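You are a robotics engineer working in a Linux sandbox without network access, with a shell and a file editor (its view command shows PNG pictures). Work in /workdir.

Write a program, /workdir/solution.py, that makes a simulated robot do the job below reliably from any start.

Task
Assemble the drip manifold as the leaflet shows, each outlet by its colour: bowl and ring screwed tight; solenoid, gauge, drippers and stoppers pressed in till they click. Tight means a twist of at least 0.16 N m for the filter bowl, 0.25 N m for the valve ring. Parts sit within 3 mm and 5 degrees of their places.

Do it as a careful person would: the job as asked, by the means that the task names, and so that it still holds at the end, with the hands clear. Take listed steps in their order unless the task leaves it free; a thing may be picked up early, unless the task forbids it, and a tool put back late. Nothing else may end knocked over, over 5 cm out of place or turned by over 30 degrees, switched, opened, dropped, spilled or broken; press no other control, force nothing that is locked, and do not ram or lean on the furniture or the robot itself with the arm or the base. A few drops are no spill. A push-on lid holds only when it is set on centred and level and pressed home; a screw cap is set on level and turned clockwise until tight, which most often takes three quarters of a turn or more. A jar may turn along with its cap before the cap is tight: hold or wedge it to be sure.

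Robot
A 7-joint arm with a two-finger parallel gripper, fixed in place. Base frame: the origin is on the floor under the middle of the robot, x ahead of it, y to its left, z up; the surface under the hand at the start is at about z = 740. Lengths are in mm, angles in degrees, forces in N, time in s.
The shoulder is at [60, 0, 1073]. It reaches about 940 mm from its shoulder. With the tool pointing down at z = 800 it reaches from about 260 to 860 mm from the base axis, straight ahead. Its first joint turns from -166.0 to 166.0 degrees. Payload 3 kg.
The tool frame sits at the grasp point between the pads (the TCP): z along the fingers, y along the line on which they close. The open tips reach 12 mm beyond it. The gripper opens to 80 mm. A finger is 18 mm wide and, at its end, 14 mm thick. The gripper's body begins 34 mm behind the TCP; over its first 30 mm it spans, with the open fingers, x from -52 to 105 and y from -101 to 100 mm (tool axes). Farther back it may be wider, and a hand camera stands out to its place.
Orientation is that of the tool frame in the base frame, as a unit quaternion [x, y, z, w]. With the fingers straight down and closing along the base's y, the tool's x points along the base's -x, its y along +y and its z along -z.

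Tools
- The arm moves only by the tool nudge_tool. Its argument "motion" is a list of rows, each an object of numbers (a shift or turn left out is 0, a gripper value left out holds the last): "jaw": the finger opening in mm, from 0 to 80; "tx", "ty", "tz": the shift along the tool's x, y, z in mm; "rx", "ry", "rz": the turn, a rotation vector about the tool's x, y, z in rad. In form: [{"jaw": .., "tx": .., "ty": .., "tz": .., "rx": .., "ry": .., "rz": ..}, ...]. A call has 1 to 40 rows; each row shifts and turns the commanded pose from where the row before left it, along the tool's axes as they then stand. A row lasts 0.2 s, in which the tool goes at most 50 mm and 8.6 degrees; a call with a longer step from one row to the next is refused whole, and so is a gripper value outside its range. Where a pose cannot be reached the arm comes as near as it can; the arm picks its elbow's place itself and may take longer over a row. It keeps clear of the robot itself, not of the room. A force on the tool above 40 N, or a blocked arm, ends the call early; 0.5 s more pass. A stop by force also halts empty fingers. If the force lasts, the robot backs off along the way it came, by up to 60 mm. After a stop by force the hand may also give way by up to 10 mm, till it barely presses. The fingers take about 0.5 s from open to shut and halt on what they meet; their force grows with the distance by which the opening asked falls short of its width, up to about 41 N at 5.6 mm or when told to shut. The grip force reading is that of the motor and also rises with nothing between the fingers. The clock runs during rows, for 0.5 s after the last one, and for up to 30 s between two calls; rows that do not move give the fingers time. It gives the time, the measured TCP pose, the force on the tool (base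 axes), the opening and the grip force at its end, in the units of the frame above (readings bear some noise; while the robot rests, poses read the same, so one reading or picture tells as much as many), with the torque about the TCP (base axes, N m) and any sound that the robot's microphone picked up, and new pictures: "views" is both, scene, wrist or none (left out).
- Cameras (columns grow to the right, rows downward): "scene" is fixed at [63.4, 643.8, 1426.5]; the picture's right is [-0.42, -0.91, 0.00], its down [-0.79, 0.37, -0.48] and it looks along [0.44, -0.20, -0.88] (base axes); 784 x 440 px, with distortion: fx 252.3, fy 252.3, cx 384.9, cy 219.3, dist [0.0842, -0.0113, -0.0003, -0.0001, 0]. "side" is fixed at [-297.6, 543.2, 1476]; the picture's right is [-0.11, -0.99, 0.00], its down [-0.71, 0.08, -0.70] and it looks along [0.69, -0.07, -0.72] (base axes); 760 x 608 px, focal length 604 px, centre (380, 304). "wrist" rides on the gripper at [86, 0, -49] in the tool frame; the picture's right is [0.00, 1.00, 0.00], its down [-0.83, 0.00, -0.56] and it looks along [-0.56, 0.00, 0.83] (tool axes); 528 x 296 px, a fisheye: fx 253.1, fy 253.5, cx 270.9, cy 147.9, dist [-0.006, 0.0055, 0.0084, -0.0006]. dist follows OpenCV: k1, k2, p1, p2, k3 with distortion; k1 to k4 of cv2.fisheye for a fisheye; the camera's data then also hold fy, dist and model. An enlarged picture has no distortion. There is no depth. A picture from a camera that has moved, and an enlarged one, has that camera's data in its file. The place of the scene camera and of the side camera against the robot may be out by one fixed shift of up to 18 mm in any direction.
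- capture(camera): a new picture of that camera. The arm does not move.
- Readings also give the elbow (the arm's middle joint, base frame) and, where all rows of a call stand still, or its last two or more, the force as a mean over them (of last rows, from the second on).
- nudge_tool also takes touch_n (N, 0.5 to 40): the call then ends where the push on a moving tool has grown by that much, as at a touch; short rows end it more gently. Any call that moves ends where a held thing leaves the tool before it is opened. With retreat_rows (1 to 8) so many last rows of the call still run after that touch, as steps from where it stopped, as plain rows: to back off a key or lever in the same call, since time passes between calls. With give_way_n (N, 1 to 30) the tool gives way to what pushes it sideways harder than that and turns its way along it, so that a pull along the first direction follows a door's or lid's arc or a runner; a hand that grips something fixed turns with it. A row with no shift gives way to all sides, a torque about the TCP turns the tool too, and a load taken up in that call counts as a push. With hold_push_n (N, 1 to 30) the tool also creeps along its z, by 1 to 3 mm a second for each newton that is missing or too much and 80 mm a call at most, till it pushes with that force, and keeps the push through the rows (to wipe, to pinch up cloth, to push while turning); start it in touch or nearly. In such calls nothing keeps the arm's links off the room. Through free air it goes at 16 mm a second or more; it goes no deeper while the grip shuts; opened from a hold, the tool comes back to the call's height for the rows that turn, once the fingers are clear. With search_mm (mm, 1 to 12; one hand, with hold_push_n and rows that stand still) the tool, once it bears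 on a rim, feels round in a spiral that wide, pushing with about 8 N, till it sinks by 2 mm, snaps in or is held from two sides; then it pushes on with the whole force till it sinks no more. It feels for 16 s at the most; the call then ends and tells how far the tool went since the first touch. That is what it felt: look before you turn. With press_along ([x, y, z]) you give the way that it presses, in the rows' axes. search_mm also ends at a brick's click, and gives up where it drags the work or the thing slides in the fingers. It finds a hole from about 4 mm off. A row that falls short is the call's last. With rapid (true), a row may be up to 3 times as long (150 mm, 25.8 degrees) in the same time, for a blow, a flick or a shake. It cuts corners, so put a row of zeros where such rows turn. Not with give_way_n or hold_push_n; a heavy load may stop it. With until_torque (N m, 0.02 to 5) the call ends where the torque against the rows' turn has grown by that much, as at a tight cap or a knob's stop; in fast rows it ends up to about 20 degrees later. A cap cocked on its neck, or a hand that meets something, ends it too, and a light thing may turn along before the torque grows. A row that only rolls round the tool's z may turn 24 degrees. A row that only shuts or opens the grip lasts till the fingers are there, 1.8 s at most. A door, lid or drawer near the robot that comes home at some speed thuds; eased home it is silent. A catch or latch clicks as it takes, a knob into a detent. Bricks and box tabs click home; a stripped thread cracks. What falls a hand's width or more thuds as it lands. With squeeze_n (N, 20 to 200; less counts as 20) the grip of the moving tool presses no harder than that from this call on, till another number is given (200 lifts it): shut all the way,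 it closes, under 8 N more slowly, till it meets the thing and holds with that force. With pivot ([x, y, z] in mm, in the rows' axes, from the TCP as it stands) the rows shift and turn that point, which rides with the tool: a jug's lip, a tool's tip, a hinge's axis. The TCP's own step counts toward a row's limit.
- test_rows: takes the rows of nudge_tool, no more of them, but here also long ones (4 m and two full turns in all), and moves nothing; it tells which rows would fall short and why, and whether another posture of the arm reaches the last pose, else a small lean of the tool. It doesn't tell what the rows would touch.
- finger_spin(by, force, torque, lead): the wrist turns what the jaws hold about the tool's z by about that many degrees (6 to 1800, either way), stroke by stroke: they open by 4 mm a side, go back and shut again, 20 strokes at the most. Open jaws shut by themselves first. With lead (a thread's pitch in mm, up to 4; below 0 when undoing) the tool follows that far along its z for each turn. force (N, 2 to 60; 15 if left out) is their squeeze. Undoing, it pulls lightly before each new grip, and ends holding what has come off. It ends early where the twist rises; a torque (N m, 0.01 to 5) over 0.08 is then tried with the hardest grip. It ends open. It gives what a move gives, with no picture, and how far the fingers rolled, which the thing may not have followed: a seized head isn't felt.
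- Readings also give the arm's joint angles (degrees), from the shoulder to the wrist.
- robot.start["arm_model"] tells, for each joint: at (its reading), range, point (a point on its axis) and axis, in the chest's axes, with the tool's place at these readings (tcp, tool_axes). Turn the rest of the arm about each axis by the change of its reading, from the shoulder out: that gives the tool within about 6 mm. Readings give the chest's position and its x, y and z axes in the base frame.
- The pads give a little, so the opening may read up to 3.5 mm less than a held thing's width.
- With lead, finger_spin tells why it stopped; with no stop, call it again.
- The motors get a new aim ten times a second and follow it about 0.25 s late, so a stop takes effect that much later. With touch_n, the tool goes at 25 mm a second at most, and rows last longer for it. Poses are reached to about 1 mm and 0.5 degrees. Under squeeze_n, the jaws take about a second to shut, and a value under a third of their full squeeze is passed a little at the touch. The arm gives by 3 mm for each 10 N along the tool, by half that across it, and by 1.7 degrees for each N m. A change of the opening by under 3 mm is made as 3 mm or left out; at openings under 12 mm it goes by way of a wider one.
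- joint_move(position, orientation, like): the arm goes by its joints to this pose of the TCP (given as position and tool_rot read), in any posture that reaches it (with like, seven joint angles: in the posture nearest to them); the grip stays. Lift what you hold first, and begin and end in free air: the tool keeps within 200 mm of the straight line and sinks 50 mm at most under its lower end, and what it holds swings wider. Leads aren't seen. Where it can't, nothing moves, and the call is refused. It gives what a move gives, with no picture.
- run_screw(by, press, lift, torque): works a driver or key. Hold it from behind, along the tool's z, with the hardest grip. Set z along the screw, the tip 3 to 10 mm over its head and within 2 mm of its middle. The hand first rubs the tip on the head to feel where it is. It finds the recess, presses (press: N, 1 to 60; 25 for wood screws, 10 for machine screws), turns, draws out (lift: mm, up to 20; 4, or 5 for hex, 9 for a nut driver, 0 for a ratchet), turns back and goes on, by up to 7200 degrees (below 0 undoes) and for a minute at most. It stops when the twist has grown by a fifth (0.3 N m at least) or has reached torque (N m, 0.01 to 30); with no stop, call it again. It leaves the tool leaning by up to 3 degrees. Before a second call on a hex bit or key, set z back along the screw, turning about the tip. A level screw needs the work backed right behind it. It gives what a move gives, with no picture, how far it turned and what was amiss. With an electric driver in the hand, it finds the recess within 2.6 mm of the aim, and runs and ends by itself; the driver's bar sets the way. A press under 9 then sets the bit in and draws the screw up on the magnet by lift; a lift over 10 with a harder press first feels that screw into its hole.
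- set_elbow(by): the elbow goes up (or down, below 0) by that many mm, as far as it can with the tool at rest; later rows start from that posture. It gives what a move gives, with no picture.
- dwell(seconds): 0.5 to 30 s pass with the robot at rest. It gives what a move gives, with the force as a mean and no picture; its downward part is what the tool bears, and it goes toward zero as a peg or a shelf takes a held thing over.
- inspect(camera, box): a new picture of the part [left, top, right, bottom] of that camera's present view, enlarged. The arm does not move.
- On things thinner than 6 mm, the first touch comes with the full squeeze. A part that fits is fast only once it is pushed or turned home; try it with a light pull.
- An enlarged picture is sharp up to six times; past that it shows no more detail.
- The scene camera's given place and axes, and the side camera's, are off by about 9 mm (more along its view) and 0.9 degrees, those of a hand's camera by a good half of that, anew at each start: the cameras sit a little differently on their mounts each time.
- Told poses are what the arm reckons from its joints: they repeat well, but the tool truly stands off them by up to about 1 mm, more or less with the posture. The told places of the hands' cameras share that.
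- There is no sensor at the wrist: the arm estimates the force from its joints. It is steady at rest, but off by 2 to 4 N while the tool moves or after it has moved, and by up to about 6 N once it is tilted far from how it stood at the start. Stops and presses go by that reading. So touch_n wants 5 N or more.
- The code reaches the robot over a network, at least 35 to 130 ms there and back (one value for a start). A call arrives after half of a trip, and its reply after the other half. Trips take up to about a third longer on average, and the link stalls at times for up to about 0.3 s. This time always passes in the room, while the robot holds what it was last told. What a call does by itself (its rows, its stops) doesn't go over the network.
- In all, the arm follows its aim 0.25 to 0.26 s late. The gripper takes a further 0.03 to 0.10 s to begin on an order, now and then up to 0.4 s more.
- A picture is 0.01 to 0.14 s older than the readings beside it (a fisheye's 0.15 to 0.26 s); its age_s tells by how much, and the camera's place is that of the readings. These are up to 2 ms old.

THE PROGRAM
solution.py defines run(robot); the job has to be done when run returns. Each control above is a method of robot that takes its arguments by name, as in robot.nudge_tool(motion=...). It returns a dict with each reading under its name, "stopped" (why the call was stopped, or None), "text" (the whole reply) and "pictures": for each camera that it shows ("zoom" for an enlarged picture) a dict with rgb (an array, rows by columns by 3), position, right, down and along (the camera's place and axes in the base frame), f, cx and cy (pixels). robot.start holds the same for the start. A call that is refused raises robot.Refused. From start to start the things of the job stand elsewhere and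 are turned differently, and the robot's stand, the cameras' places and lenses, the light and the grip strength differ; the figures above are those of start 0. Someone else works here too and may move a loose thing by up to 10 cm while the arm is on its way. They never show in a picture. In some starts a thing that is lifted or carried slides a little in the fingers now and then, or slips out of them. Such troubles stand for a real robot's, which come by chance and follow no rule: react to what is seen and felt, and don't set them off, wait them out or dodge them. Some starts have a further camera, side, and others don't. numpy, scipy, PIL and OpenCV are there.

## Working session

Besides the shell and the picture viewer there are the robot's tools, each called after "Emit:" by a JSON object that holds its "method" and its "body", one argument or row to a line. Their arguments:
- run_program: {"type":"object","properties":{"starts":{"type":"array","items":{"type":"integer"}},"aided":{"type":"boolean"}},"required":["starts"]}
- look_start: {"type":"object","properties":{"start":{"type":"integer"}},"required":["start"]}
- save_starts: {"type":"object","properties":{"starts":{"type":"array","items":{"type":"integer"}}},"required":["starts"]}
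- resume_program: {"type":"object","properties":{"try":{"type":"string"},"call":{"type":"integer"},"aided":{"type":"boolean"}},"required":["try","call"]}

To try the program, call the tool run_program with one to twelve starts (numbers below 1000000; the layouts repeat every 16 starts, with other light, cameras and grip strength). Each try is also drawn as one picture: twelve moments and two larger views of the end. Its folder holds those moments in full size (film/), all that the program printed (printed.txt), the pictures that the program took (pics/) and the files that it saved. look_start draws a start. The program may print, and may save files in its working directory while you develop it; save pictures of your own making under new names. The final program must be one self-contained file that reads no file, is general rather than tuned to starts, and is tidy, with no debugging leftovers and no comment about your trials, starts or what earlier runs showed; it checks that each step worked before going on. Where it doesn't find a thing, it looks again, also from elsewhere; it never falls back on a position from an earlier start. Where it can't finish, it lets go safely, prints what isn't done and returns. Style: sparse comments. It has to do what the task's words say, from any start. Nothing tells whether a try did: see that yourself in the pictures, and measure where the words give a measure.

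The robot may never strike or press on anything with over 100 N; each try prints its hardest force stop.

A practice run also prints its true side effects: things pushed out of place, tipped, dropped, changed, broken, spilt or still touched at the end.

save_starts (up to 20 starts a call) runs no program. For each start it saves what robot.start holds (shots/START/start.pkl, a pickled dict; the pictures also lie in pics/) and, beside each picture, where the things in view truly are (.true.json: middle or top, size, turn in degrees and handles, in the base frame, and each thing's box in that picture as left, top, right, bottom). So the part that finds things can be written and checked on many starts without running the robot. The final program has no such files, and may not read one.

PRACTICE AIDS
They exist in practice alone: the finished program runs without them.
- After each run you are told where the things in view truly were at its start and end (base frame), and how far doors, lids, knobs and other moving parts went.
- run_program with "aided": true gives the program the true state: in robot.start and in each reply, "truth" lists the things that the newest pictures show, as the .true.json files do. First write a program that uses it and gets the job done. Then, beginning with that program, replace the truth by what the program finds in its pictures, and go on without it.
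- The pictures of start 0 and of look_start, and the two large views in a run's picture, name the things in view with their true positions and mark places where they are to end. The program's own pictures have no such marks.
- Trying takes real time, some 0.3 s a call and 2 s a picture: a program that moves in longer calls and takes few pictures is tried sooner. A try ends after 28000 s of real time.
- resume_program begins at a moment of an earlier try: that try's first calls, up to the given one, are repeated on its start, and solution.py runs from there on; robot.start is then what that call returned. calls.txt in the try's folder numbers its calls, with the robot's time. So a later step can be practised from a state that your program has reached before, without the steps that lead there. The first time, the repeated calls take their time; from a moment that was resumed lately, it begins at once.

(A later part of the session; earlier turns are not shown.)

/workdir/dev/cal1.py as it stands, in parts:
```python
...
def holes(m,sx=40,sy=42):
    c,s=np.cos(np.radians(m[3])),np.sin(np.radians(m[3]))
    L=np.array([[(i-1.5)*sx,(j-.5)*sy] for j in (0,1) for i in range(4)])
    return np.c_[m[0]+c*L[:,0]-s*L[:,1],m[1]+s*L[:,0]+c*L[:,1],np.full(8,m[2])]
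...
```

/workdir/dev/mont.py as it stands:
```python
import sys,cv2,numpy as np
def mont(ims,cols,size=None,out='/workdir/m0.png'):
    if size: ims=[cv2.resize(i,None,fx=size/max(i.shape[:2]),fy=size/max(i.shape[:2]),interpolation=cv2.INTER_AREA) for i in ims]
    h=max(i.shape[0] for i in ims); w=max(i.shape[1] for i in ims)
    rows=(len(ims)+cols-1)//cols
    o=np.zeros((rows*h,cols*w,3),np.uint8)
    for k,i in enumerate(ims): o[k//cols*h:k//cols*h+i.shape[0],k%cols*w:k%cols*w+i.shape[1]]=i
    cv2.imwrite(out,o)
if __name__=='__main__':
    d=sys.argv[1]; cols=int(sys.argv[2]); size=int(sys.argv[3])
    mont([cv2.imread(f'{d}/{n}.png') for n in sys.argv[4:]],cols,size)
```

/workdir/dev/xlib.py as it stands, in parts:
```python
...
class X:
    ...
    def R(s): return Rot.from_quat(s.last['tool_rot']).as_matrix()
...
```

```bash
cd /workdir/dev && cat > p1_core.py <<'EOF'
"""Assembles the drip manifold by its leaflet. Lengths are in mm, in the robot's base frame."""
import itertools
from dataclasses import dataclass

import cv2
import numpy as np
from scipy.ndimage import map_coordinates
from scipy.optimize import least_squares
from scipy.spatial import ConvexHull
from scipy.spatial.transform import Rotation

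TABLE = 740.0
UP = np.array([0.0, 0.0, 1.0])


class Trouble(Exception):
    """A step went wrong in a way that another try may mend."""


# ---------------------------------------------------------------- geometry

def unit(v):
    v = np.asarray(v, float)
    return v / (np.linalg.norm(v, axis=-1, keepdims=True) + 1e-12)


def length(v):
    return float(np.linalg.norm(v))


def turn(vector):
    return Rotation.from_rotvec(vector).as_matrix()


def turn_vector(matrix):
    return Rotation.from_matrix(matrix).as_rotvec()


def angle_between(a, b):
    return float(np.degrees(np.arccos(np.clip(unit(a) @ unit(b), -1, 1))))


def heading(degrees):
    return np.array([np.cos(np.radians(degrees)), np.sin(np.radians(degrees)), 0.0])


def bearing(v):
    return float(np.degrees(np.arctan2(v[1], v[0])))


def wrap(degrees):
    return (degrees + 180) % 360 - 180


def attitude(yaw, pitch=0.0, roll=0.0):
    """Fingers down with the camera towards `yaw`; a positive pitch raises the camera."""
    x = heading(yaw)
    level = np.column_stack([x, np.cross(-UP, x), -UP])
    return level @ turn([np.radians(roll), 0, 0]) @ turn([0, np.radians(pitch), 0])


def across(axis):
    first = unit(np.cross(axis, UP if abs(axis[2]) < 0.9 else [1.0, 0, 0]))
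    return first, np.cross(axis, first)


def circle(count):
    a = np.linspace(0, 2 * np.pi, count, endpoint=False)
    return np.column_stack([np.cos(a), np.sin(a), np.zeros(count)])


@dataclass
class Frame:
    """Place and heading of something that stands on the bench."""
    x: float
    y: float
    yaw: float
    z: float = TABLE

    @property
    def axes(self):
        return np.column_stack([heading(self.yaw), heading(self.yaw + 90), UP])

    def world(self, points):
        return np.asarray(points, float) @ self.axes.T + [self.x, self.y, self.z]

    def local(self, points):
        return (np.asarray(points, float) - [self.x, self.y, self.z]) @ self.axes

    def shifted(self, d):
        return Frame(self.x + d[0], self.y + d[1], self.yaw + d[2], self.z + (d[3] if len(d) > 3 else 0))


class View:
    """A picture with its camera; `mount` corrects the camera's told place and axes."""

    def __init__(self, picture, mount=None, gain=1.0):
        self.picture = picture
        self.image = np.asarray(picture["rgb"], np.float32) * np.float32(gain)
        self.height, self.width = self.image.shape[:2]
        self.focal = np.array([picture["f"], picture.get("fy", picture["f"])], float)
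        self.centre = np.array([picture["cx"], picture["cy"]], float)
        self.model = picture.get("model")
        self.dist = np.array(picture.get("dist", np.zeros(5)), float)
        self.remount(np.zeros(6) if mount is None else mount)

    def remount(self, mount):
        axes = np.column_stack([self.picture[k] for k in ("right", "down", "along")])
        self.eye = np.asarray(self.picture["position"], float) + axes @ mount[:3]
        self.axes = axes @ turn(np.radians(mount[3:]))
        return self

    def project(self, points):
        c = (np.asarray(points, float) - self.eye) @ self.axes
        k = self.dist
        if self.model == "fisheye":
            r = np.hypot(c[..., 0], c[..., 1]) + 1e-9
            t = np.arctan2(r, c[..., 2])
            scale = t * np.polyval([k[3], k[2], k[1], k[0], 1], t * t) / r
        else:
            scale = 1 / np.maximum(c[..., 2], 1e-3)
        return c[..., :2] * scale[..., None] * self.focal + self.centre

    def rays(self, pixels):
        n = (np.atleast_2d(pixels) - self.centre) / self.focal
        if self.model == "fisheye":
            n = cv2.fisheye.undistortPoints(n[:, None], np.eye(3), self.dist)[:, 0]
        return unit(np.column_stack([n, np.ones(len(n))]) @ self.axes.T)

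    def on_level(self, pixels, z):
        d = self.rays(pixels)
        return self.eye + d * ((z - self.eye[2]) / np.minimum(d[:, 2], -1e-3))[:, None]

    def inside(self, pixels, border=0):
        return np.all((pixels >= border) & (pixels <= [self.width - border, self.height - border]), axis=-1)

    def scale(self, point):
        """Pixels to a millimetre at that point."""
        return self.focal[0] / length(point - self.eye)

    def sample(self, image, pixels):
        at = [pixels[..., 1] - 0.5, pixels[..., 0] - 0.5]
        if image.ndim == 2:
            return map_coordinates(image, at, order=1, mode="nearest")
        return np.stack([map_coordinates(image[..., c], at, order=1, mode="nearest") for c in range(3)], -1)


def blur(image, sigma):
    return cv2.GaussianBlur(image, (0, 0), sigma)


def peak(profiles, offsets):
    """Place and height of each row's maximum, and whether it lies inside the row."""
    rows = np.arange(len(profiles))
    k = profiles.argmax(1)
    inner = (k > 0) & (k < len(offsets) - 1)
    k = np.clip(k, 1, len(offsets) - 2)
    a, b, c = (profiles[rows, k + d] for d in (-1, 0, 1))
    fine = np.clip(0.5 * (a - c) / np.minimum(a - 2 * b + c, -1e-9), -1, 1)
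    return offsets[k] + fine * (offsets[1] - offsets[0]), b, inner
EOF
cat > p3_arm.py <<'EOF'


# ---------------------------------------------------------------- the robot's body

def prism(outline, y0, y1):
    return np.array([(x, y, z) for x, z in outline for y in (y0, y1)], float)


HAND_BODY = [
    prism([(-19, -34), (19, -34), (32, -92), (32, -104), (-32, -104), (-32, -92)], -103, 103),
    prism([(94, -48), (109, -69), (88, -83), (74, -61)], -13, 13),
    prism([(80, -62), (86, -72), (30, -98), (27, -86)], -6, 6),
    prism([(-29, -44), (-52, -44), (-52, -88), (-29, -88)], -23, 23),
    np.vstack([circle(8) * 50 + [0, 0, -100], circle(8) * 54 + [0, 0, -295]]),
    prism([(-38, -105), (38, -105), (38, -145), (-38, -145)], -92, 92),
]


def fingers(opening):
    half = opening / 2
    pad = prism([(-9, -6), (9, -6), (9, 9.5), (6.5, 12), (-6.5, 12), (-9, 9.5)], half, half + 14.3)
    bend = [(9.5, -5.5), (14.3, -5.5), (25.5, -22), (25.5, -34), (10, -34), (10, -22)]
    crank = np.array([(x, half + y, z) for y, z in bend for x in (-10.5, 10.5)])
    return [piece * [1, side, 1] for piece in (pad, crank) for side in (1, -1)]


class Solid:
    """Convex pieces in the tool frame."""

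    def __init__(self, pieces):
        self.corners = np.vstack(pieces)
        faces = [np.unique(ConvexHull(p).equations.round(5), axis=0) for p in pieces]
        self.faces = np.vstack(faces).astype(np.float32)
        self.first = np.cumsum([0] + [len(f) for f in faces[:-1]])

    def gap(self, position, rot, points):
        if not len(points):
            return np.inf
        local = ((points - position) @ rot).astype(np.float32)
        outside = self.faces[:, :3] @ local.T + self.faces[:, 3:]
        return float(np.maximum.reduceat(outside, self.first, axis=0).min())

    def lowest(self, position, rot):
        return position[2] + float((self.corners @ rot[2]).min())


class Kinematics:
    def __init__(self, start):
        model = start["arm_model"]
        chest, axes = np.array(start["chest position"]), np.array(start["chest axes"])
        self.zero = np.radians(model["at"])
        self.low, self.high = np.radians(model["range"]).T
        self.points = np.array(model["point"]) @ axes + chest
        self.axes = unit(np.array(model["axis"]) @ axes)
        self.tcp = np.array(start["position"], float)
        self.tool = Rotation.from_quat(start["tool_rot"]).as_matrix()
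        self.shoulder = self.points[1]
        self.skews = np.cross(np.eye(3), self.axes[:, None])

    def forward(self, q):
        rot, shift = np.tile(np.eye(3), (len(q), 1, 1)), np.zeros((len(q), 3))
        points, axes = [], []
        for i, skew in enumerate(self.skews):
            points.append(rot @ self.points[i] + shift)
            axes.append(rot @ self.axes[i])
            a = (q[:, i] - self.zero[i])[:, None, None]
            rot = rot @ (np.eye(3) + np.sin(a) * skew + (1 - np.cos(a)) * (skew @ skew))
            shift = points[-1] - rot @ self.points[i]
        return rot @ self.tcp + shift, rot @ self.tool, np.stack(points, 1), np.stack(axes, 1)

    def solve(self, positions, rots, seeds, rounds=40):
        """Joint angles for a batch of poses, and which of the poses they reach."""
        q = np.array(seeds, float)
        spare = np.radians(3)
        for step in range(rounds + 1):
            at, rot, points, axes = self.forward(q)
            error = np.hstack([(positions - at) / 300, turn_vector(rots @ rot.transpose(0, 2, 1))])
            if step == rounds:
                return q, np.linalg.norm(error, axis=1) < 0.003
            jac = np.concatenate([np.cross(axes, at[:, None] - points) / 300, axes], 2)
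            inverse = jac @ np.linalg.inv(jac.transpose(0, 2, 1) @ jac + 4e-4 * np.eye(6))
            ease = 0.25 * (np.exp((self.low - q) / 0.25) - np.exp((q - self.high) / 0.25))
            ease[:, 2] -= 0.1 * q[:, 2]
            ease *= step < rounds - 8
            error -= np.einsum("nji,nj->ni", jac, ease)
            move = np.einsum("nji,ni->nj", inverse, error) + ease
            move *= 0.4 / np.maximum(np.abs(move).max(1, keepdims=True), 0.4)
            q = np.clip(q + move, self.low + spare, self.high - spare)

    def strain(self, q):
        """How awkward postures are: near joint limits, stretched out, or with the elbow swung."""
        room = np.degrees(np.minimum(q - self.low, self.high - q))
        d = np.degrees(q)
        return (np.exp(-(room - 3) / 9).sum(1) * 4 + np.exp(-(d[:, 3] - 27) / 10) * 3
                + (d[:, 2] / 60) ** 2 + (d[:, 4] / 120) ** 2)

    def postures(self, positions, rots):
        """The easiest posture for each pose and its strain, which is infinite out of reach."""
        starts = [(0, 0, 60, 0), (0, 0, 60, -150), (0, 0, 60, 90), (0, 70, 40, -60), (0, -70, 40, 0),
                  (25, -70, 40, -170), (-25, 70, 40, -170)]
        out = positions - self.shoulder
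        seeds = np.array([[[np.degrees(np.arctan2(o[1], o[0])) - q3, 25, q3, 100, q5, q6, q7]
                           for o in out] for q3, q5, q6, q7 in starts]).reshape(-1, 7)
        count = len(starts)
        q, reached = self.solve(np.tile(positions, (count, 1)), np.tile(rots, (count, 1, 1)), np.radians(seeds))
        strain = np.where(reached & (q[:, 3] > np.radians(27)), self.strain(q), np.inf).reshape(count, -1)
        best, each = strain.argmin(0), np.arange(len(positions))
        return q.reshape(count, -1, 7)[best, each], strain[best, each]
EOF
cat > p2a_model.py <<'EOF'


# ---------------------------------------------------------------- the manifold

# Its frame lies on the bench under the middle of the outlets, with x along the flow.
OUTLET_TOP = 66.0
OUTLETS = np.array([(x, y, OUTLET_TOP) for y in (21, -21) for x in (-60, -20, 20, 60)])
FILTER = np.array([-260.0, 0, 70])
VALVE = np.array([-182.0, 0, 68])
GAUGE_PORT = np.array([-116.0, 0, 62])
EOF
cat > p4a_manifold.py <<'EOF'


# ---------------------------------------------------------------- seeing the manifold

def warmth(image):
    return np.log((image[..., 0] + 4) / (image[..., 2] + 4))


def plan_view(view, image, middle, half, cell):
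    """`image` as seen from straight above at the height of `middle`, with the places of its cells."""
    steps = np.arange(-half, half, cell)
    grid = np.dstack([*np.meshgrid(steps, steps), np.zeros((len(steps),) * 2)]) + middle
    pixels = view.project(grid).astype(np.float32)
    return cv2.remap(image, pixels - 0.5, None, cv2.INTER_LINEAR), grid


def spot_manifold(view):
    """A rough frame of the manifold from its grey shape on the brown board, and a score."""
    warm = warmth(blur(view.image, 0.7))
    wood = np.percentile(warm[warm > np.median(warm)], 40)
    grey = np.clip((wood - 0.15 - warm) / 0.2, 0, 1) * (view.image.mean(2) > 60)
    cell = 5.0
    middle = view.on_level(view.centre, TABLE + 52)[0]
    plan, grid = plan_view(view, grey.astype(np.float32), middle, 800, cell)
    steps = np.arange(-44, 45) * cell
    best = (-1, None)
    for yaw in range(0, 360, 3):
        u, v = np.moveaxis(np.dstack(np.meshgrid(steps, steps)) @ Frame(0, 0, yaw).axes[:2, :2], 2, 0)
        u = u - 110
        block = np.maximum(np.abs(u) - 80, np.abs(v) - 36)
        pipe = np.minimum.reduce([np.maximum(np.abs(u + 180) - 100, np.abs(v) - 12),
                                  np.hypot(u - VALVE[0], v) - 30, np.hypot(u - FILTER[0], v) - 22])
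        edge = np.minimum(block, pipe)
        regions = [(block < 0, 0.5), (pipe < 0, 0.5), ((edge > 6) & (edge < 30), -1)]
        kernel = sum(weight * region / region.sum() for region, weight in regions)
        score = cv2.filter2D(plan, -1, kernel.astype(np.float32), borderType=cv2.BORDER_CONSTANT)
        at = np.unravel_index(score.argmax(), score.shape)
        if score[at] > best[0]:
            best = (float(score[at]), Frame(*(grid[at] + 110 * heading(yaw))[:2], yaw))
    return best[1], best[0]


def match_holes(view, frame, holes, reach, swing):
    """Shifts and turns `frame` till the `holes` (its own points) fall on small dark spots."""
    middle = frame.world(holes.mean(0))
    cell = 0.5 if reach < 20 else 1.0
    half = reach + np.abs(holes - holes.mean(0)).max() * 1.3 + 15
    plan, _ = plan_view(view, np.log(view.image.mean(2) + 10), middle, half, cell)
    seen, _ = plan_view(view, np.ones(view.image.shape[:2], np.float32), middle, half, cell)
    dark = np.clip(blur(plan, 5 / cell) - blur(plan, 2 / cell), -0.05, 0.15) * (blur(seen, 5 / cell) > 0.98)
    count = int(reach / cell)
    best = (-np.inf, None)
    for yaw in np.arange(-swing, swing + 0.1, 1.0):
        offsets = (holes - holes.mean(0)) @ Frame(0, 0, frame.yaw + yaw).axes.T
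        cells = np.round((offsets[:, :2] + half) / cell).astype(int)
        score = np.mean([dark[j - count:j + count + 1, i - count:i + count + 1] for i, j in cells], 0)
        j, i = np.unravel_index(score.argmax(), score.shape)
        if score[j, i] > best[0]:
            turned = Frame(0, 0, frame.yaw + yaw, frame.z)
            shift = middle[:2] + (np.array([i, j]) - count) * cell - turned.world(holes.mean(0))[:2]
            best = (float(score[j, i]), turned.shifted([*shift, 0]))
    return best[1], best[0]


def bore_edges(view, frame, bores, reach):
    """Finds the rims of `bores` (centre and radius), which are darker inside, within `reach` mm."""
    rim = circle(32)
    local = np.vstack([centre + radius * rim for centre, radius in bores])
    outward = np.tile(rim, (len(bores), 1))
    along = np.cross(UP, outward)
    pixels = view.project(frame.world(local))
    tangent = unit(view.project(frame.world(local + 0.1 * along)) - pixels)
    normal = tangent[:, ::-1] * [1, -1]
    normal *= np.sign(np.sum((view.project(frame.world(local + 0.1 * outward)) - pixels) * normal, 1))[:, None]
    span = max(2.0, reach * view.scale(frame.world(local.mean(0))))
    offsets = np.arange(-span, span + 0.01, 0.5)
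    light = blur(view.image.mean(2), 0.9)
    profiles = view.sample(light, pixels[:, None] + offsets[:, None] * normal[:, None])
    offset, strength, inner = peak(np.gradient(profiles, axis=1), offsets)
    good = inner & (strength > 0.012 * profiles.mean(1)) & view.inside(pixels, span)
    return local[good], (pixels + offset[:, None] * normal)[good], normal[good]


def bore_misfit(view, frame, edges):
    local, pixels, normal = edges
    return np.sum((view.project(frame.world(local)) - pixels) * normal, 1)


OUTLET_BORES = [(outlet - UP, 4.2) for outlet in OUTLETS]


def fit_mount(views, frame, mount):
    """Fits the hand camera's seat and the manifold's frame to several views of the outlets."""
    starts = [match_holes(view.remount(mount), frame, OUTLETS - UP, 16, 4) for view in views]
    edges = []
    for view, (own, _) in zip(views, starts):
        for reach in (1.5, 0.6):
            found = bore_edges(view, own, OUTLET_BORES, reach)
            if len(found[0]) < 100:
                raise Trouble("the outlets can't be made out")
            own = own.shifted(least_squares(lambda d: bore_misfit(view, own.shifted(d), found), np.zeros(4),
                                            loss="soft_l1", f_scale=0.4).x)
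        edges.append(bore_edges(view, own, OUTLET_BORES, 0.5))

    def misfit(x):
        return np.concatenate([bore_misfit(view.remount(x[4:]), frame.shifted(x[:4]), found)
                               for view, found in zip(views, edges)] + [x[4:7] / 20, x[7:] / 3])

    x = least_squares(misfit, np.r_[np.zeros(4), mount]).x
    fit = least_squares(misfit, x, loss="soft_l1", f_scale=0.4)
    return frame.shifted(fit.x[:4]), fit.x[4:], float(np.median(np.abs(fit.fun)))
EOF
cat > s1.py <<'EOF'

import pickle, time, re
EYE=np.array([85.7,0,-49.4]); GAZE=np.array([-0.5626,0,0.8267])
def run(robot):
    log=open('log.txt','w'); pics={}
    def say(*a): print(*a,file=log,flush=True)
    kin=Kinematics(robot.start); st=[robot.start]
    def jm(p,R):
        q,s=kin.postures(p[None],R[None]); t0=st[0]['time']; t=time.time()
        if not np.isfinite(s[0]): say('unreachable',p); return False
        try:
            st[0]=robot.joint_move(position=list(map(float,p)),orientation=list(map(float,Rotation.from_matrix(R).as_quat())),like=list(map(float,np.degrees(q[0]))))
        except robot.Refused as e:
            say('refused',e); return False
        say('jm',np.degrees(q[0]).round(0),'strain %.1f'%s[0],st[0]['joint angles'],(np.array(st[0]['position'])-p).round(1),'dt %.1f real %.1f'%(st[0]['time']-t0,time.time()-t),st[0]['stopped'])
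        st[0]=robot.dwell(seconds=0.5)
        return True
    def keep(n,p):
        p=dict(p); p['tcp']=st[0]['position']; p['R']=Rotation.from_quat(st[0]['tool_rot']).as_matrix(); pics[n]=p; return View(p)
    def cap(n): return keep(n,robot.capture(camera='wrist')['pictures']['wrist'])
    def box(n,b): return keep(n,robot.inspect(camera='wrist',box=b)['pictures']['zoom'])
    def look(P,d,R): return jm(P-R@(EYE+d*GAZE),R)
    az=bearing(np.array(robot.start['position'])-kin.shoulder)
    jm(kin.shoulder*[1,1,0]+470*heading(az)+1120*UP,attitude(az+180,18))
    fr,sc=spot_manifold(cap('over')); say(fr,sc)
    near=fr.yaw-90 if (fr.local(kin.shoulder)[1]<0) else fr.yaw+90
    views=[]; B=fr.world([0,0,65])
    for i,(dy,pitch,d) in enumerate([(0,30,330),(0,0,200),(80,25,200),(-80,25,200),(0,42,190)]):
        look(B,d,attitude(near+dy,pitch)); h=int(min(140,253*105/d))
        views.append(box('cal%d'%i,[271-h,148-h,271+h,148+h]))
        if i==0:
            fr,sc=match_holes(views[0],fr,OUTLETS-UP,30,8); say(fr,sc); B=fr.world([0,0,65])
    fr,mount,res=fit_mount(views,fr,np.zeros(6)); say(fr,mount.round(2),res)
    for i,xm in enumerate((-520,-130,260)):
        P=fr.world([xm,30,0]); R=attitude(near,28)
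        for d in (400,360,330):
            if look(P,d,R): break
        cap('sv%d'%i)
        box('sv%da'%i,[10,5,295,290]); box('sv%db'%i,[240,5,525,290])
    pickle.dump(dict(pics=pics,frame=(fr.x,fr.y,fr.yaw,fr.z),mount=mount),open('pics.pkl','wb'))
EOF
cat p1_core.py p2a_model.py p3_arm.py p4a_manifold.py > lib.py
python3 - <<'EOF'
from lib import *
import pickle,time
for s in range(16):
    S=pickle.load(open(f'../shots/{s}/start.pkl','rb'))
    t=time.time(); print(s,spot_manifold(View(S['pictures']['side'])), round(time.time()-t,1))
k=Kinematics(S); t=time.time()
P=np.array([[550,0,820.]]*8); R=np.array([attitude(y,-45) for y in range(0,360,45)])
q,s=k.postures(P,R); print(np.degrees(q).round(),s.round(1),time.time()-t)
Q=pickle.load(open('../runs/003_start6/pics.pkl','rb'))
fr,sc=spot_manifold(View(Q['ov0'])); print(fr,sc)
t=time.time(); print(fit_mount([View(Q['blk%d'%i]) for i in (0,1,3,5)],fr,np.zeros(6)),time.time()-t)
EOF
```

```text
0 (Frame(x=np.float64(416.47714342006), y=np.float64(414.8241118100656), yaw=315, z=740.0), 0.8326075673103333) 0.5
1 (Frame(x=np.float64(544.9171855541719), y=np.float64(-29.777160647571577), yaw=270, z=740.0), 0.8735458254814148) 0.4
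2 (Frame(x=np.float64(523.0990353639047), y=np.float64(369.58520659627914), yaw=315, z=740.0), 0.8468188643455505) 0.4
3 (Frame(x=np.float64(530.319246031746), y=np.float64(-6.713492063491913), yaw=270, z=740.0), 0.8322840332984924) 0.4
4 (Frame(x=np.float64(538.0862978508616), y=np.float64(295.4902028603761), yaw=315, z=740.0), 0.8237589001655579) 0.4
5 (Frame(x=np.float64(318.7577912767776), y=np.float64(-450.0323014788172), yaw=228, z=740.0), 0.7119293212890625) 0.4
6 (Frame(x=np.float64(535.6818307713612), y=np.float64(-80.55870378063992), yaw=270, z=740.0), 0.8081510663032532) 0.4
7 (Frame(x=np.float64(451.688779178602), y=np.float64(389.6042515119351), yaw=315, z=740.0), 0.7017725110054016) 0.5
8 (Frame(x=np.float64(547.4866909204645), y=np.float64(420.0717380396678), yaw=315, z=740.0), 0.9016731977462769) 0.5
9 (Frame(x=np.float64(431.3081650211727), y=np.float64(431.85106965829647), yaw=315, z=740.0), 0.790245771408081) 0.5
10 (Frame(x=np.float64(381.0534123715654), y=np.float64(413.2217466916539), yaw=315, z=740.0), 0.8490749597549438) 0.4
11 (Frame(x=np.float64(543.0951717103026), y=np.float64(-125.71785107106416), yaw=270, z=740.0), 0.8246451020240784) 0.4
12 (Frame(x=np.float64(623.3572614712309), y=np.float64(-121.93190094683166), yaw=270, z=740.0), 0.8090160489082336) 0.4
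13 (Frame(x=np.float64(-23.78078414342312), y=np.float64(-40.62294084822739), yaw=141, z=740.0), 0.7239995002746582) 0.4
14 (Frame(x=np.float64(421.3260497279887), y=np.float64(352.8321781201126), yaw=315, z=740.0), 0.8785905241966248) 0.4
15 (Frame(x=np.float64(514.3718055726674), y=np.float64(381.1746158985056), yaw=315, z=740.0), 0.8561081290245056) 0.4
[[ -10.   39.   11.  101.   -6.   86. -176.]
 [  -9.   36.   19.  109.  -35.   81. -194.]
 [  80.   57.  -63.  133.   13.   36.  101.]
 [  77.   52.  -59.  151.    7.  -14.   73.]
 [ -87.   64.   68.  145. -150.   42.   93.]
 [  -8.   18.    3.  140.  107.   34. -151.]
 [ -20.   25.    9.  129.   54.   53. -146.]
 [ -11.   34.    2.  110.   24.   76. -159.]] [0.2 1.3 2.  2.1 4.6 0.9 0.3 0.1] 0.022313833236694336
Frame(x=np.float64(552.5382877148313), y=np.float64(-55.01719711436452), yaw=270, z=740.0) 0.921515703201294Traceback (most recent call last):
  File "<stdin>", line 11, in <module>
  File "/workdir/dev/lib.py", line 378, in fit_mount
    raise Trouble("the outlets can't be made out")
lib.Trouble: the outlets can't be made out
```

```bash
cd /workdir/dev; python3 - <<'EOF'
from lib import *
import pickle,time
Q=pickle.load(open('../runs/003_start6/pics.pkl','rb'))
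fr,sc=spot_manifold(View(Q['ov0']))
for i in (0,1,3,5):
    v=View(Q['blk%d'%i]); own,sc=match_holes(v,fr,OUTLETS-UP,16,4); print(own,sc)
    for reach in (1.5,.6):
        found=bore_edges(v,own,OUTLET_BORES,reach); 
        r=least_squares(lambda d: bore_misfit(v, own.shifted(d), found), np.zeros(4),loss="soft_l1", f_scale=0.4); own=own.shifted(r.x)
        print(len(found[0]),r.x,np.median(abs(r.fun)))
EOF
```

```text
Frame(x=np.float64(555.0382877148313), y=np.float64(-61.51719711436452), yaw=np.float64(267.0), z=740.0) 0.14999999105930328
113 [-1.3880987   0.20411389  1.36264381  2.0622732 ] 1.1416452547561609
103 [-1.51407698 -0.12738139  1.12616595  2.20870612] 0.357116829580859
Frame(x=np.float64(552.5382877148313), y=np.float64(-62.51719711436452), yaw=np.float64(267.0), z=740.0) 0.14999999105930328
112 [-0.1376615  -0.00451427  0.00595141  0.19088506] 0.966528704755871
81 [ 0.00685237 -0.03901451 -0.09168603 -0.20423639] 0.44943585331065833
Frame(x=np.float64(548.0382877148313), y=np.float64(-63.51719711436452), yaw=np.float64(267.0), z=740.0) 0.14999999105930328
126 [0.2794105  0.42580896 1.31840709 1.75707288] 0.8570487419358701
115 [0.17286651 0.23455364 0.52225588 0.87452956] 0.427561493034309
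Frame(x=np.float64(551.5382877148313), y=np.float64(-57.51719711436452), yaw=np.float64(267.0), z=740.0) 0.14999999105930328
115 [-0.31878364 -0.28988784  0.11638693  1.38300318] 1.010541149932949
91 [-0.0359177  -0.11648018  0.11465684  0.43870732] 0.3995719305237801
```

```bash
cd /workdir/dev; sed -i 's|dark = np.clip(blur(plan, 5 / cell) - blur(plan, 2 / cell), -0.05, 0.15) \* |dark = np.tanh((blur(plan, 5 / cell) - blur(plan, 2 / cell)) / 0.3) * |' p4a_manifold.py; cat p1_core.py p2a_model.py p3_arm.py p4a_manifold.py > lib.py
python3 - <<'EOF'
from lib import *
import pickle,time
Q=pickle.load(open('../runs/003_start6/pics.pkl','rb'))
fr,sc=spot_manifold(View(Q['ov0']))
print(match_holes(View(Q['blk0']),fr,OUTLETS-UP,16,4))
t=time.time(); print(fit_mount([View(Q['blk%d'%i]) for i in (0,1,3,5)],fr,np.zeros(6)),time.time()-t)
EOF
cat lib.py s1.py > ../solution.py
```

```text
(Frame(x=np.float64(555.0382877148313), y=np.float64(-61.51719711436452), yaw=np.float64(270.0), z=740.0), 0.9232190847396851)
(Frame(x=np.float64(550.773182121803), y=np.float64(-60.070918943430016), yaw=np.float64(269.671367609652), z=np.float64(740.7236973222903)), array([ 5.07439551e+00, -2.97245042e+00,  3.27921755e+00,  1.10760115e-03,
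       -8.73962775e-01,  1.79307956e-01]), 0.14296957025217732) 0.21257400512695312
```

Emit:
{"method": "run_program", "body": {
  "starts": [16,21]
}}

```text
start 16: the program ran to its end; ended at 27 s after 31 calls; force stops 0; side effects: none; picture: runs/006_start16/film.png
truly, at the start (base frame, mm): filter screen middle [369.0, 741.0, 775.0], turned -96.0 degrees; valve diaphragm middle [258.0, 789.0, 749.0], turned 127.0 degrees; diaphragm spring middle [324.0, 711.0, 749.0], turned 100.0 degrees; valve bonnet middle [132.0, 687.0, 756.0], turned 115.0 degrees; filter bowl middle [16.0, 615.0, 763.0], turned -159.0 degrees; valve ring middle [100.0, 559.0, 749.0], turned -71.0 degrees; valve solenoid middle [747.0, 291.0, 753.0], turned -137.0 degrees; pressure gauge middle [688.0, 175.0, 758.0], turned -149.0 degrees; red dripper middle [319.0, 293.0, 750.0], turned -149.0 degrees; blue dripper middle [716.0, 469.0, 750.0], turned -167.0 degrees; black outlet stopper middle [679.0, 91.0, 750.0], turned -105.0 degrees; green dripper middle [497.0, 502.0, 750.0], turned -129.0 degrees; green dripper middle [546.0, 297.0, 750.0], turned -108.0 degrees; red dripper middle [543.0, 552.0, 750.0], turned 100.0 degrees; blue dripper middle [749.0, 397.0, 750.0], turned 85.0 degrees; black outlet stopper middle [575.0, 462.0, 752.0], turned -165.0 degrees
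truly, at the end (base frame, mm): filter screen middle [369.0, 741.0, 775.0], turned -96.0 degrees; valve diaphragm middle [258.0, 789.0, 749.0], turned 127.0 degrees; diaphragm spring middle [324.0, 711.0, 749.0], turned 100.0 degrees; valve bonnet middle [132.0, 687.0, 756.0], turned 115.0 degrees; filter bowl middle [16.0, 615.0, 763.0], turned -159.0 degrees; valve ring middle [100.0, 559.0, 749.0], turned -71.0 degrees; valve solenoid middle [747.0, 291.0, 753.0], turned -137.0 degrees; pressure gauge middle [688.0, 175.0, 758.0], turned -149.0 degrees; red dripper middle [319.0, 293.0, 750.0], turned -149.0 degrees; blue dripper middle [716.0, 469.0, 750.0], turned -167.0 degrees; black outlet stopper middle [679.0, 91.0, 750.0], turned -105.0 degrees; green dripper middle [497.0, 502.0, 750.0], turned -129.0 degrees; green dripper middle [546.0, 297.0, 750.0], turned -108.0 degrees; red dripper middle [543.0, 552.0, 750.0], turned 100.0 degrees; blue dripper middle [749.0, 397.0, 750.0], turned 85.0 degrees; black outlet stopper middle [575.0, 462.0, 752.0], turned -165.0 degrees

start 21: the program ran to its end; ended at 33 s after 33 calls; force stops 0; side effects: none; picture: runs/006_start21/film.png
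truly, at the start (base frame, mm): filter screen middle [621.0, 18.0, 775.0], turned 138.0 degrees; valve diaphragm middle [590.0, -174.0, 749.0], turned 104.0 degrees; diaphragm spring middle [695.0, -291.0, 749.0], turned -179.0 degrees; valve bonnet middle [498.0, 6.0, 756.0], turned 94.0 degrees; filter bowl middle [607.0, -358.0, 763.0], turned -100.0 degrees; valve ring middle [816.0, -260.0, 749.0], turned -65.0 degrees; valve solenoid middle [43.0, -467.0, 753.0], turned 20.0 degrees; pressure gauge middle [318.0, -797.0, 758.0], turned 123.0 degrees; red dripper middle [461.0, -442.0, 750.0], turned 63.0 degrees; blue dripper middle [208.0, -291.0, 750.0], turned 33.0 degrees; black outlet stopper middle [238.0, -376.0, 752.0], turned -8.0 degrees; green dripper middle [52.0, -714.0, 750.0], turned -62.0 degrees; green dripper middle [314.0, -706.0, 750.0], turned 6.0 degrees; red dripper middle [-106.0, -620.0, 750.0], turned -151.0 degrees; blue dripper middle [-39.0, -504.0, 750.0], turned 130.0 degrees; black outlet stopper middle [183.0, -603.0, 752.0], turned -55.0 degrees
truly, at the end (base frame, mm): filter screen middle [621.0, 18.0, 775.0], turned 138.0 degrees; valve diaphragm middle [590.0, -174.0, 749.0], turned 104.0 degrees; diaphragm spring middle [695.0, -291.0, 749.0], turned -179.0 degrees; valve bonnet middle [498.0, 6.0, 756.0], turned 94.0 degrees; filter bowl middle [607.0, -358.0, 763.0], turned -100.0 degrees; valve ring middle [816.0, -260.0, 749.0], turned -65.0 degrees; valve solenoid middle [43.0, -467.0, 753.0], turned 20.0 degrees; pressure gauge middle [318.0, -797.0, 758.0], turned 123.0 degrees; red dripper middle [461.0, -442.0, 750.0], turned 63.0 degrees; blue dripper middle [208.0, -291.0, 750.0], turned 33.0 degrees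; black outlet stopper middle [238.0, -376.0, 752.0], turned -8.0 degrees; green dripper middle [52.0, -714.0, 750.0], turned -62.0 degrees; green dripper middle [314.0, -706.0, 750.0], turned 6.0 degrees; red dripper middle [-106.0, -620.0, 750.0], turned -151.0 degrees; blue dripper middle [-39.0, -504.0, 750.0], turned 130.0 degrees; black outlet stopper middle [183.0, -603.0, 752.0], turned -55.0 degrees
```

```bash
cd /workdir; cat runs/006_start16/log.txt runs/006_start21/log.txt | sed 's/np.float64//g' | cut -c1-220; cd dev; python3 - <<'EOF'
import pickle
from mont import mont
P=pickle.load(open('../runs/006_start16/pics.pkl','rb'))['pics']
mont([P[k]['rgb'][:,:,::-1] for k in 'sv2a sv2b sv1a sv1b sv0a sv0b over sv1'.split()],4,400)
EOF
```

```text
jm [ 25.  -4.   0. 113.   0.  89.  -0.] strain 0.0 [25.9, -4.1, -0.7, 113.6, -0.1, 88.3, 0.1] [-0.3  0.1 -0.2] dt 1.7 real 1.1 None
Frame(x=(429.87853625982405), y=(412.80383139336476), yaw=315, z=740.0) 0.8721638917922974
jm [ 48.  27.  -0.  82.   1. 101.   2.] strain 0.0 [46.2, 27.0, 1.6, 81.9, 0.8, 101.3, 2.8] [-0.7 -0.4 -0.7] dt 2.4 real 1.7 None
Frame(x=(430.87853625982405), y=(415.80383139336476), yaw=(315.0), z=740.0) 0.9565318822860718
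jm [ 49.  10.  -0. 131.   0.  40.   3.] strain 0.0 [46.0, 9.5, 2.4, 130.8, -0.6, 39.5, 3.6] [ 0.2 -0.   0.2] dt 2.3 real 1.4 None
jm [ 60.  19.  -4. 116. -26.  58. -52.] strain 0.1 [58.8, 18.9, -2.1, 116.1, -27.1, 57.8, -51.3] [ 0.6 -0.  -0. ] dt 2.1 real 1.5 None
jm [ 38.  17.   2. 119.  29.  55.  55.] strain 0.1 [38.1, 17.3, 1.7, 118.8, 29.0, 54.6, 55.5] [-0.3 -0.2  0.4] dt 3.3 real 2.1 None
jm [ 47.  53.   0.  61.   2. 108.   2.] strain 0.1 [46.6, 53.2, 1.3, 61.3, 0.8, 107.5, 2.6] [ 0.  -0.1  0.4] dt 2.4 real 1.8 None
Frame(x=(431.3726045295787), y=(417.9718092843575), yaw=(314.8552284829617), z=(740.7115842437207)) [-0.45  2.71 -2.34  0.46  0.28  0.06] 0.13631535344179513
unreachable [  92.25431316  814.13502246 1054.48325072]
unreachable [  95.32695162  817.20766092 1014.72095167]
unreachable [ 97.63143047 819.51213977 984.89922738]
jm [ 57.  33.   1.  71.   6. 103.  13.] strain 0.0 [57.0, 33.6, 1.4, 70.6, 5.4, 103.3, 13.2] [ 1.  -0.4 -0.9] dt 2.6 real 1.5 None
jm [ 27.  38.   0.  64.  -9. 105. -18.] strain 0.1 [27.4, 37.9, -0.7, 63.6, -8.3, 105.2, -18.4] [ 1.5 -1.5  0.3] dt 1.7 real 1.2 None
jm [-79.  -4.  -0. 113.  -0.  89.   0.] strain 0.0 [-79.0, -4.2, 0.0, 113.6, 0.1, 88.4, 0.0] [-0.4  0.4  0.4] dt 2.6 real 2.0 None
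Frame(x=(303.2152521933072), y=(-458.7656108460925), yaw=225, z=740.0) 0.9011702537536621
jm [-59.  19.   0.  94.  -7.  96. -13.] strain 0.0 [-57.9, 19.0, -0.7, 94.0, -6.7, 96.2, -12.7] [ 0.3 -0.3 -0.3] dt 2.1 real 1.6 None
Frame(x=(303.2152521933072), y=(-467.7656108460925), yaw=(225.0), z=740.0) 0.9356390833854675
jm [-64.   6.   0. 136.  -0.  38. -18.] strain 0.1 [-61.0, 5.4, -2.4, 136.6, 0.3, 37.8, -18.8] [ 0.4  0.2 -0. ] dt 2.3 real 1.7 None
jm [-51.  10.  -3. 130. -35.  46. -63.] strain 0.1 [-54.1, 10.0, -0.2, 130.4, -36.2, 45.8, -62.3] [ 0.3 -0.2  0.1] dt 1.9 real 1.4 None
jm [-72.  18.   2. 117.  22.  62.  41.] strain 0.0 [-69.8, 17.8, -1.0, 117.0, 23.0, 62.5, 40.6] [-0.2 -0.4 -0.4] dt 3.3 real 2.6 None
jm [-58.  44.   0.  78.  -9. 100. -11.] strain 0.0 [-57.0, 44.1, -1.0, 77.7, -7.9, 99.4, -11.3] [-0.1 -0.4 -0.1] dt 2.1 real 1.5 None
Frame(x=(311.6010332410066), y=(-466.50874143092744), yaw=(224.9070348970734), z=(740.0418505953149)) [ 2.82  0.13  6.32 -0.71  0.63  0.17] 0.16483016278425128
jm [-17.  41.   2.  59.  13. 105.  30.] strain 0.2 [-16.8, 41.2, 1.7, 58.6, 12.7, 104.6, 30.2] [-0.4 -1.5  0.2] dt 3.1 real 2.0 None
jm [-47.  19.   0.  93.  -1.  96.  -2.] strain 0.0 [-45.4, 18.9, -1.7, 93.1, -0.6, 96.0, -2.2] [ 0.5 -0.   0.1] dt 2.8 real 1.7 None
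jm [-75.  50.  -4.  44. -13. 110. -35.] strain 0.7 [-74.4, 49.9, -5.7, 44.1, -11.3, 109.4, -35.7] [ 0.7  0.3 -0.1] dt 2.5 real 1.8 None
```

View /workdir/m0.png

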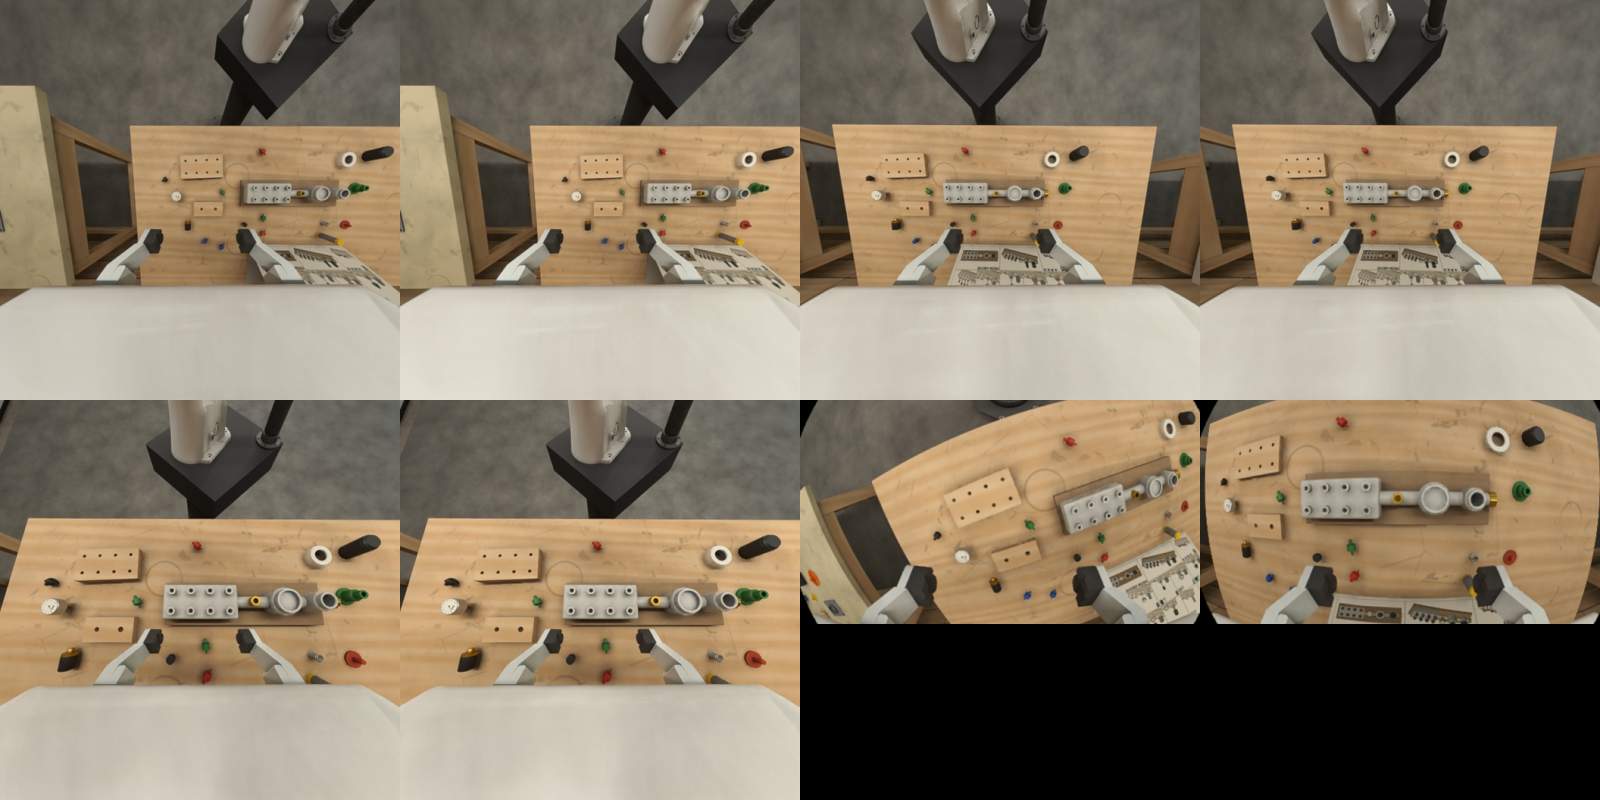

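Emit:
{"method": "save_starts", "body": {
  "starts": [100,101,102,103,104,105,106,107,108,109,110,111,112,113,114,115,116,117,118,119]
}}

```text
shots/100: start.pkl, pics/000_scene.true.json, pics/000_wrist.true.json, pics/000_side.true.json
shots/101: start.pkl, pics/000_scene.true.json, pics/000_wrist.true.json, pics/000_side.true.json
shots/102: start.pkl, pics/000_scene.true.json, pics/000_wrist.true.json, pics/000_side.true.json
shots/103: start.pkl, pics/000_scene.true.json, pics/000_wrist.true.json, pics/000_side.true.json
shots/104: start.pkl, pics/000_scene.true.json, pics/000_wrist.true.json, pics/000_side.true.json
shots/105: start.pkl, pics/000_scene.true.json, pics/000_wrist.true.json, pics/000_side.true.json
shots/106: start.pkl, pics/000_scene.true.json, pics/000_wrist.true.json, pics/000_side.true.json
shots/107: start.pkl, pics/000_scene.true.json, pics/000_wrist.true.json, pics/000_side.true.json
shots/108: start.pkl, pics/000_scene.true.json, pics/000_wrist.true.json, pics/000_side.true.json
shots/109: start.pkl, pics/000_scene.true.json, pics/000_wrist.true.json, pics/000_side.true.json
shots/110: start.pkl, pics/000_scene.true.json, pics/000_wrist.true.json, pics/000_side.true.json
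shots/111: start.pkl, pics/000_scene.true.json, pics/000_wrist.true.json, pics/000_side.true.json
shots/112: start.pkl, pics/000_scene.true.json, pics/000_wrist.true.json, pics/000_side.true.json
shots/113: start.pkl, pics/000_scene.true.json, pics/000_wrist.true.json, pics/000_side.true.json
shots/114: start.pkl, pics/000_scene.true.json, pics/000_wrist.true.json, pics/000_side.true.json
shots/115: start.pkl, pics/000_scene.true.json, pics/000_wrist.true.json, pics/000_side.true.json
shots/116: start.pkl, pics/000_scene.true.json, pics/000_wrist.true.json, pics/000_side.true.json
shots/117: start.pkl, pics/000_scene.true.json, pics/000_wrist.true.json, pics/000_side.true.json
shots/118: start.pkl, pics/000_scene.true.json, pics/000_wrist.true.json, pics/000_side.true.json
shots/119: start.pkl, pics/000_scene.true.json, pics/000_wrist.true.json, pics/000_side.true.json
```

```bash
cd /workdir/dev; python3 - <<'EOF'
import pickle,os,cv2,numpy as np
from mont import mont
ims=[]
for s in list(range(8,16))+list(range(100,116)):
    f=f'../shots/{s}/start.pkl'
    if not os.path.exists(f): continue
    S=pickle.load(open(f,'rb')); ims.append(S['pictures']['wrist']['rgb'][:,:,::-1]); print(s,list(S['pictures']),S['pictures']['wrist']['f'],S['pictures']['wrist']['cx'],S['pictures']['wrist']['cy'],S['pictures']['wrist']['rgb'].shape,end='; ') if s%6==0 else None
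mont(ims,4,400)
EOF
```

```text
12 ['scene', 'wrist', 'side'] 253.1 270.9 147.9 (296, 528, 3); 102 ['scene', 'wrist', 'side'] 253.1 270.9 147.9 (296, 528, 3); 108 ['scene', 'wrist', 'side'] 253.1 270.9 147.9 (296, 528, 3); 114 ['scene', 'wrist', 'side'] 253.1 270.9 147.9 (296, 528, 3); 
```

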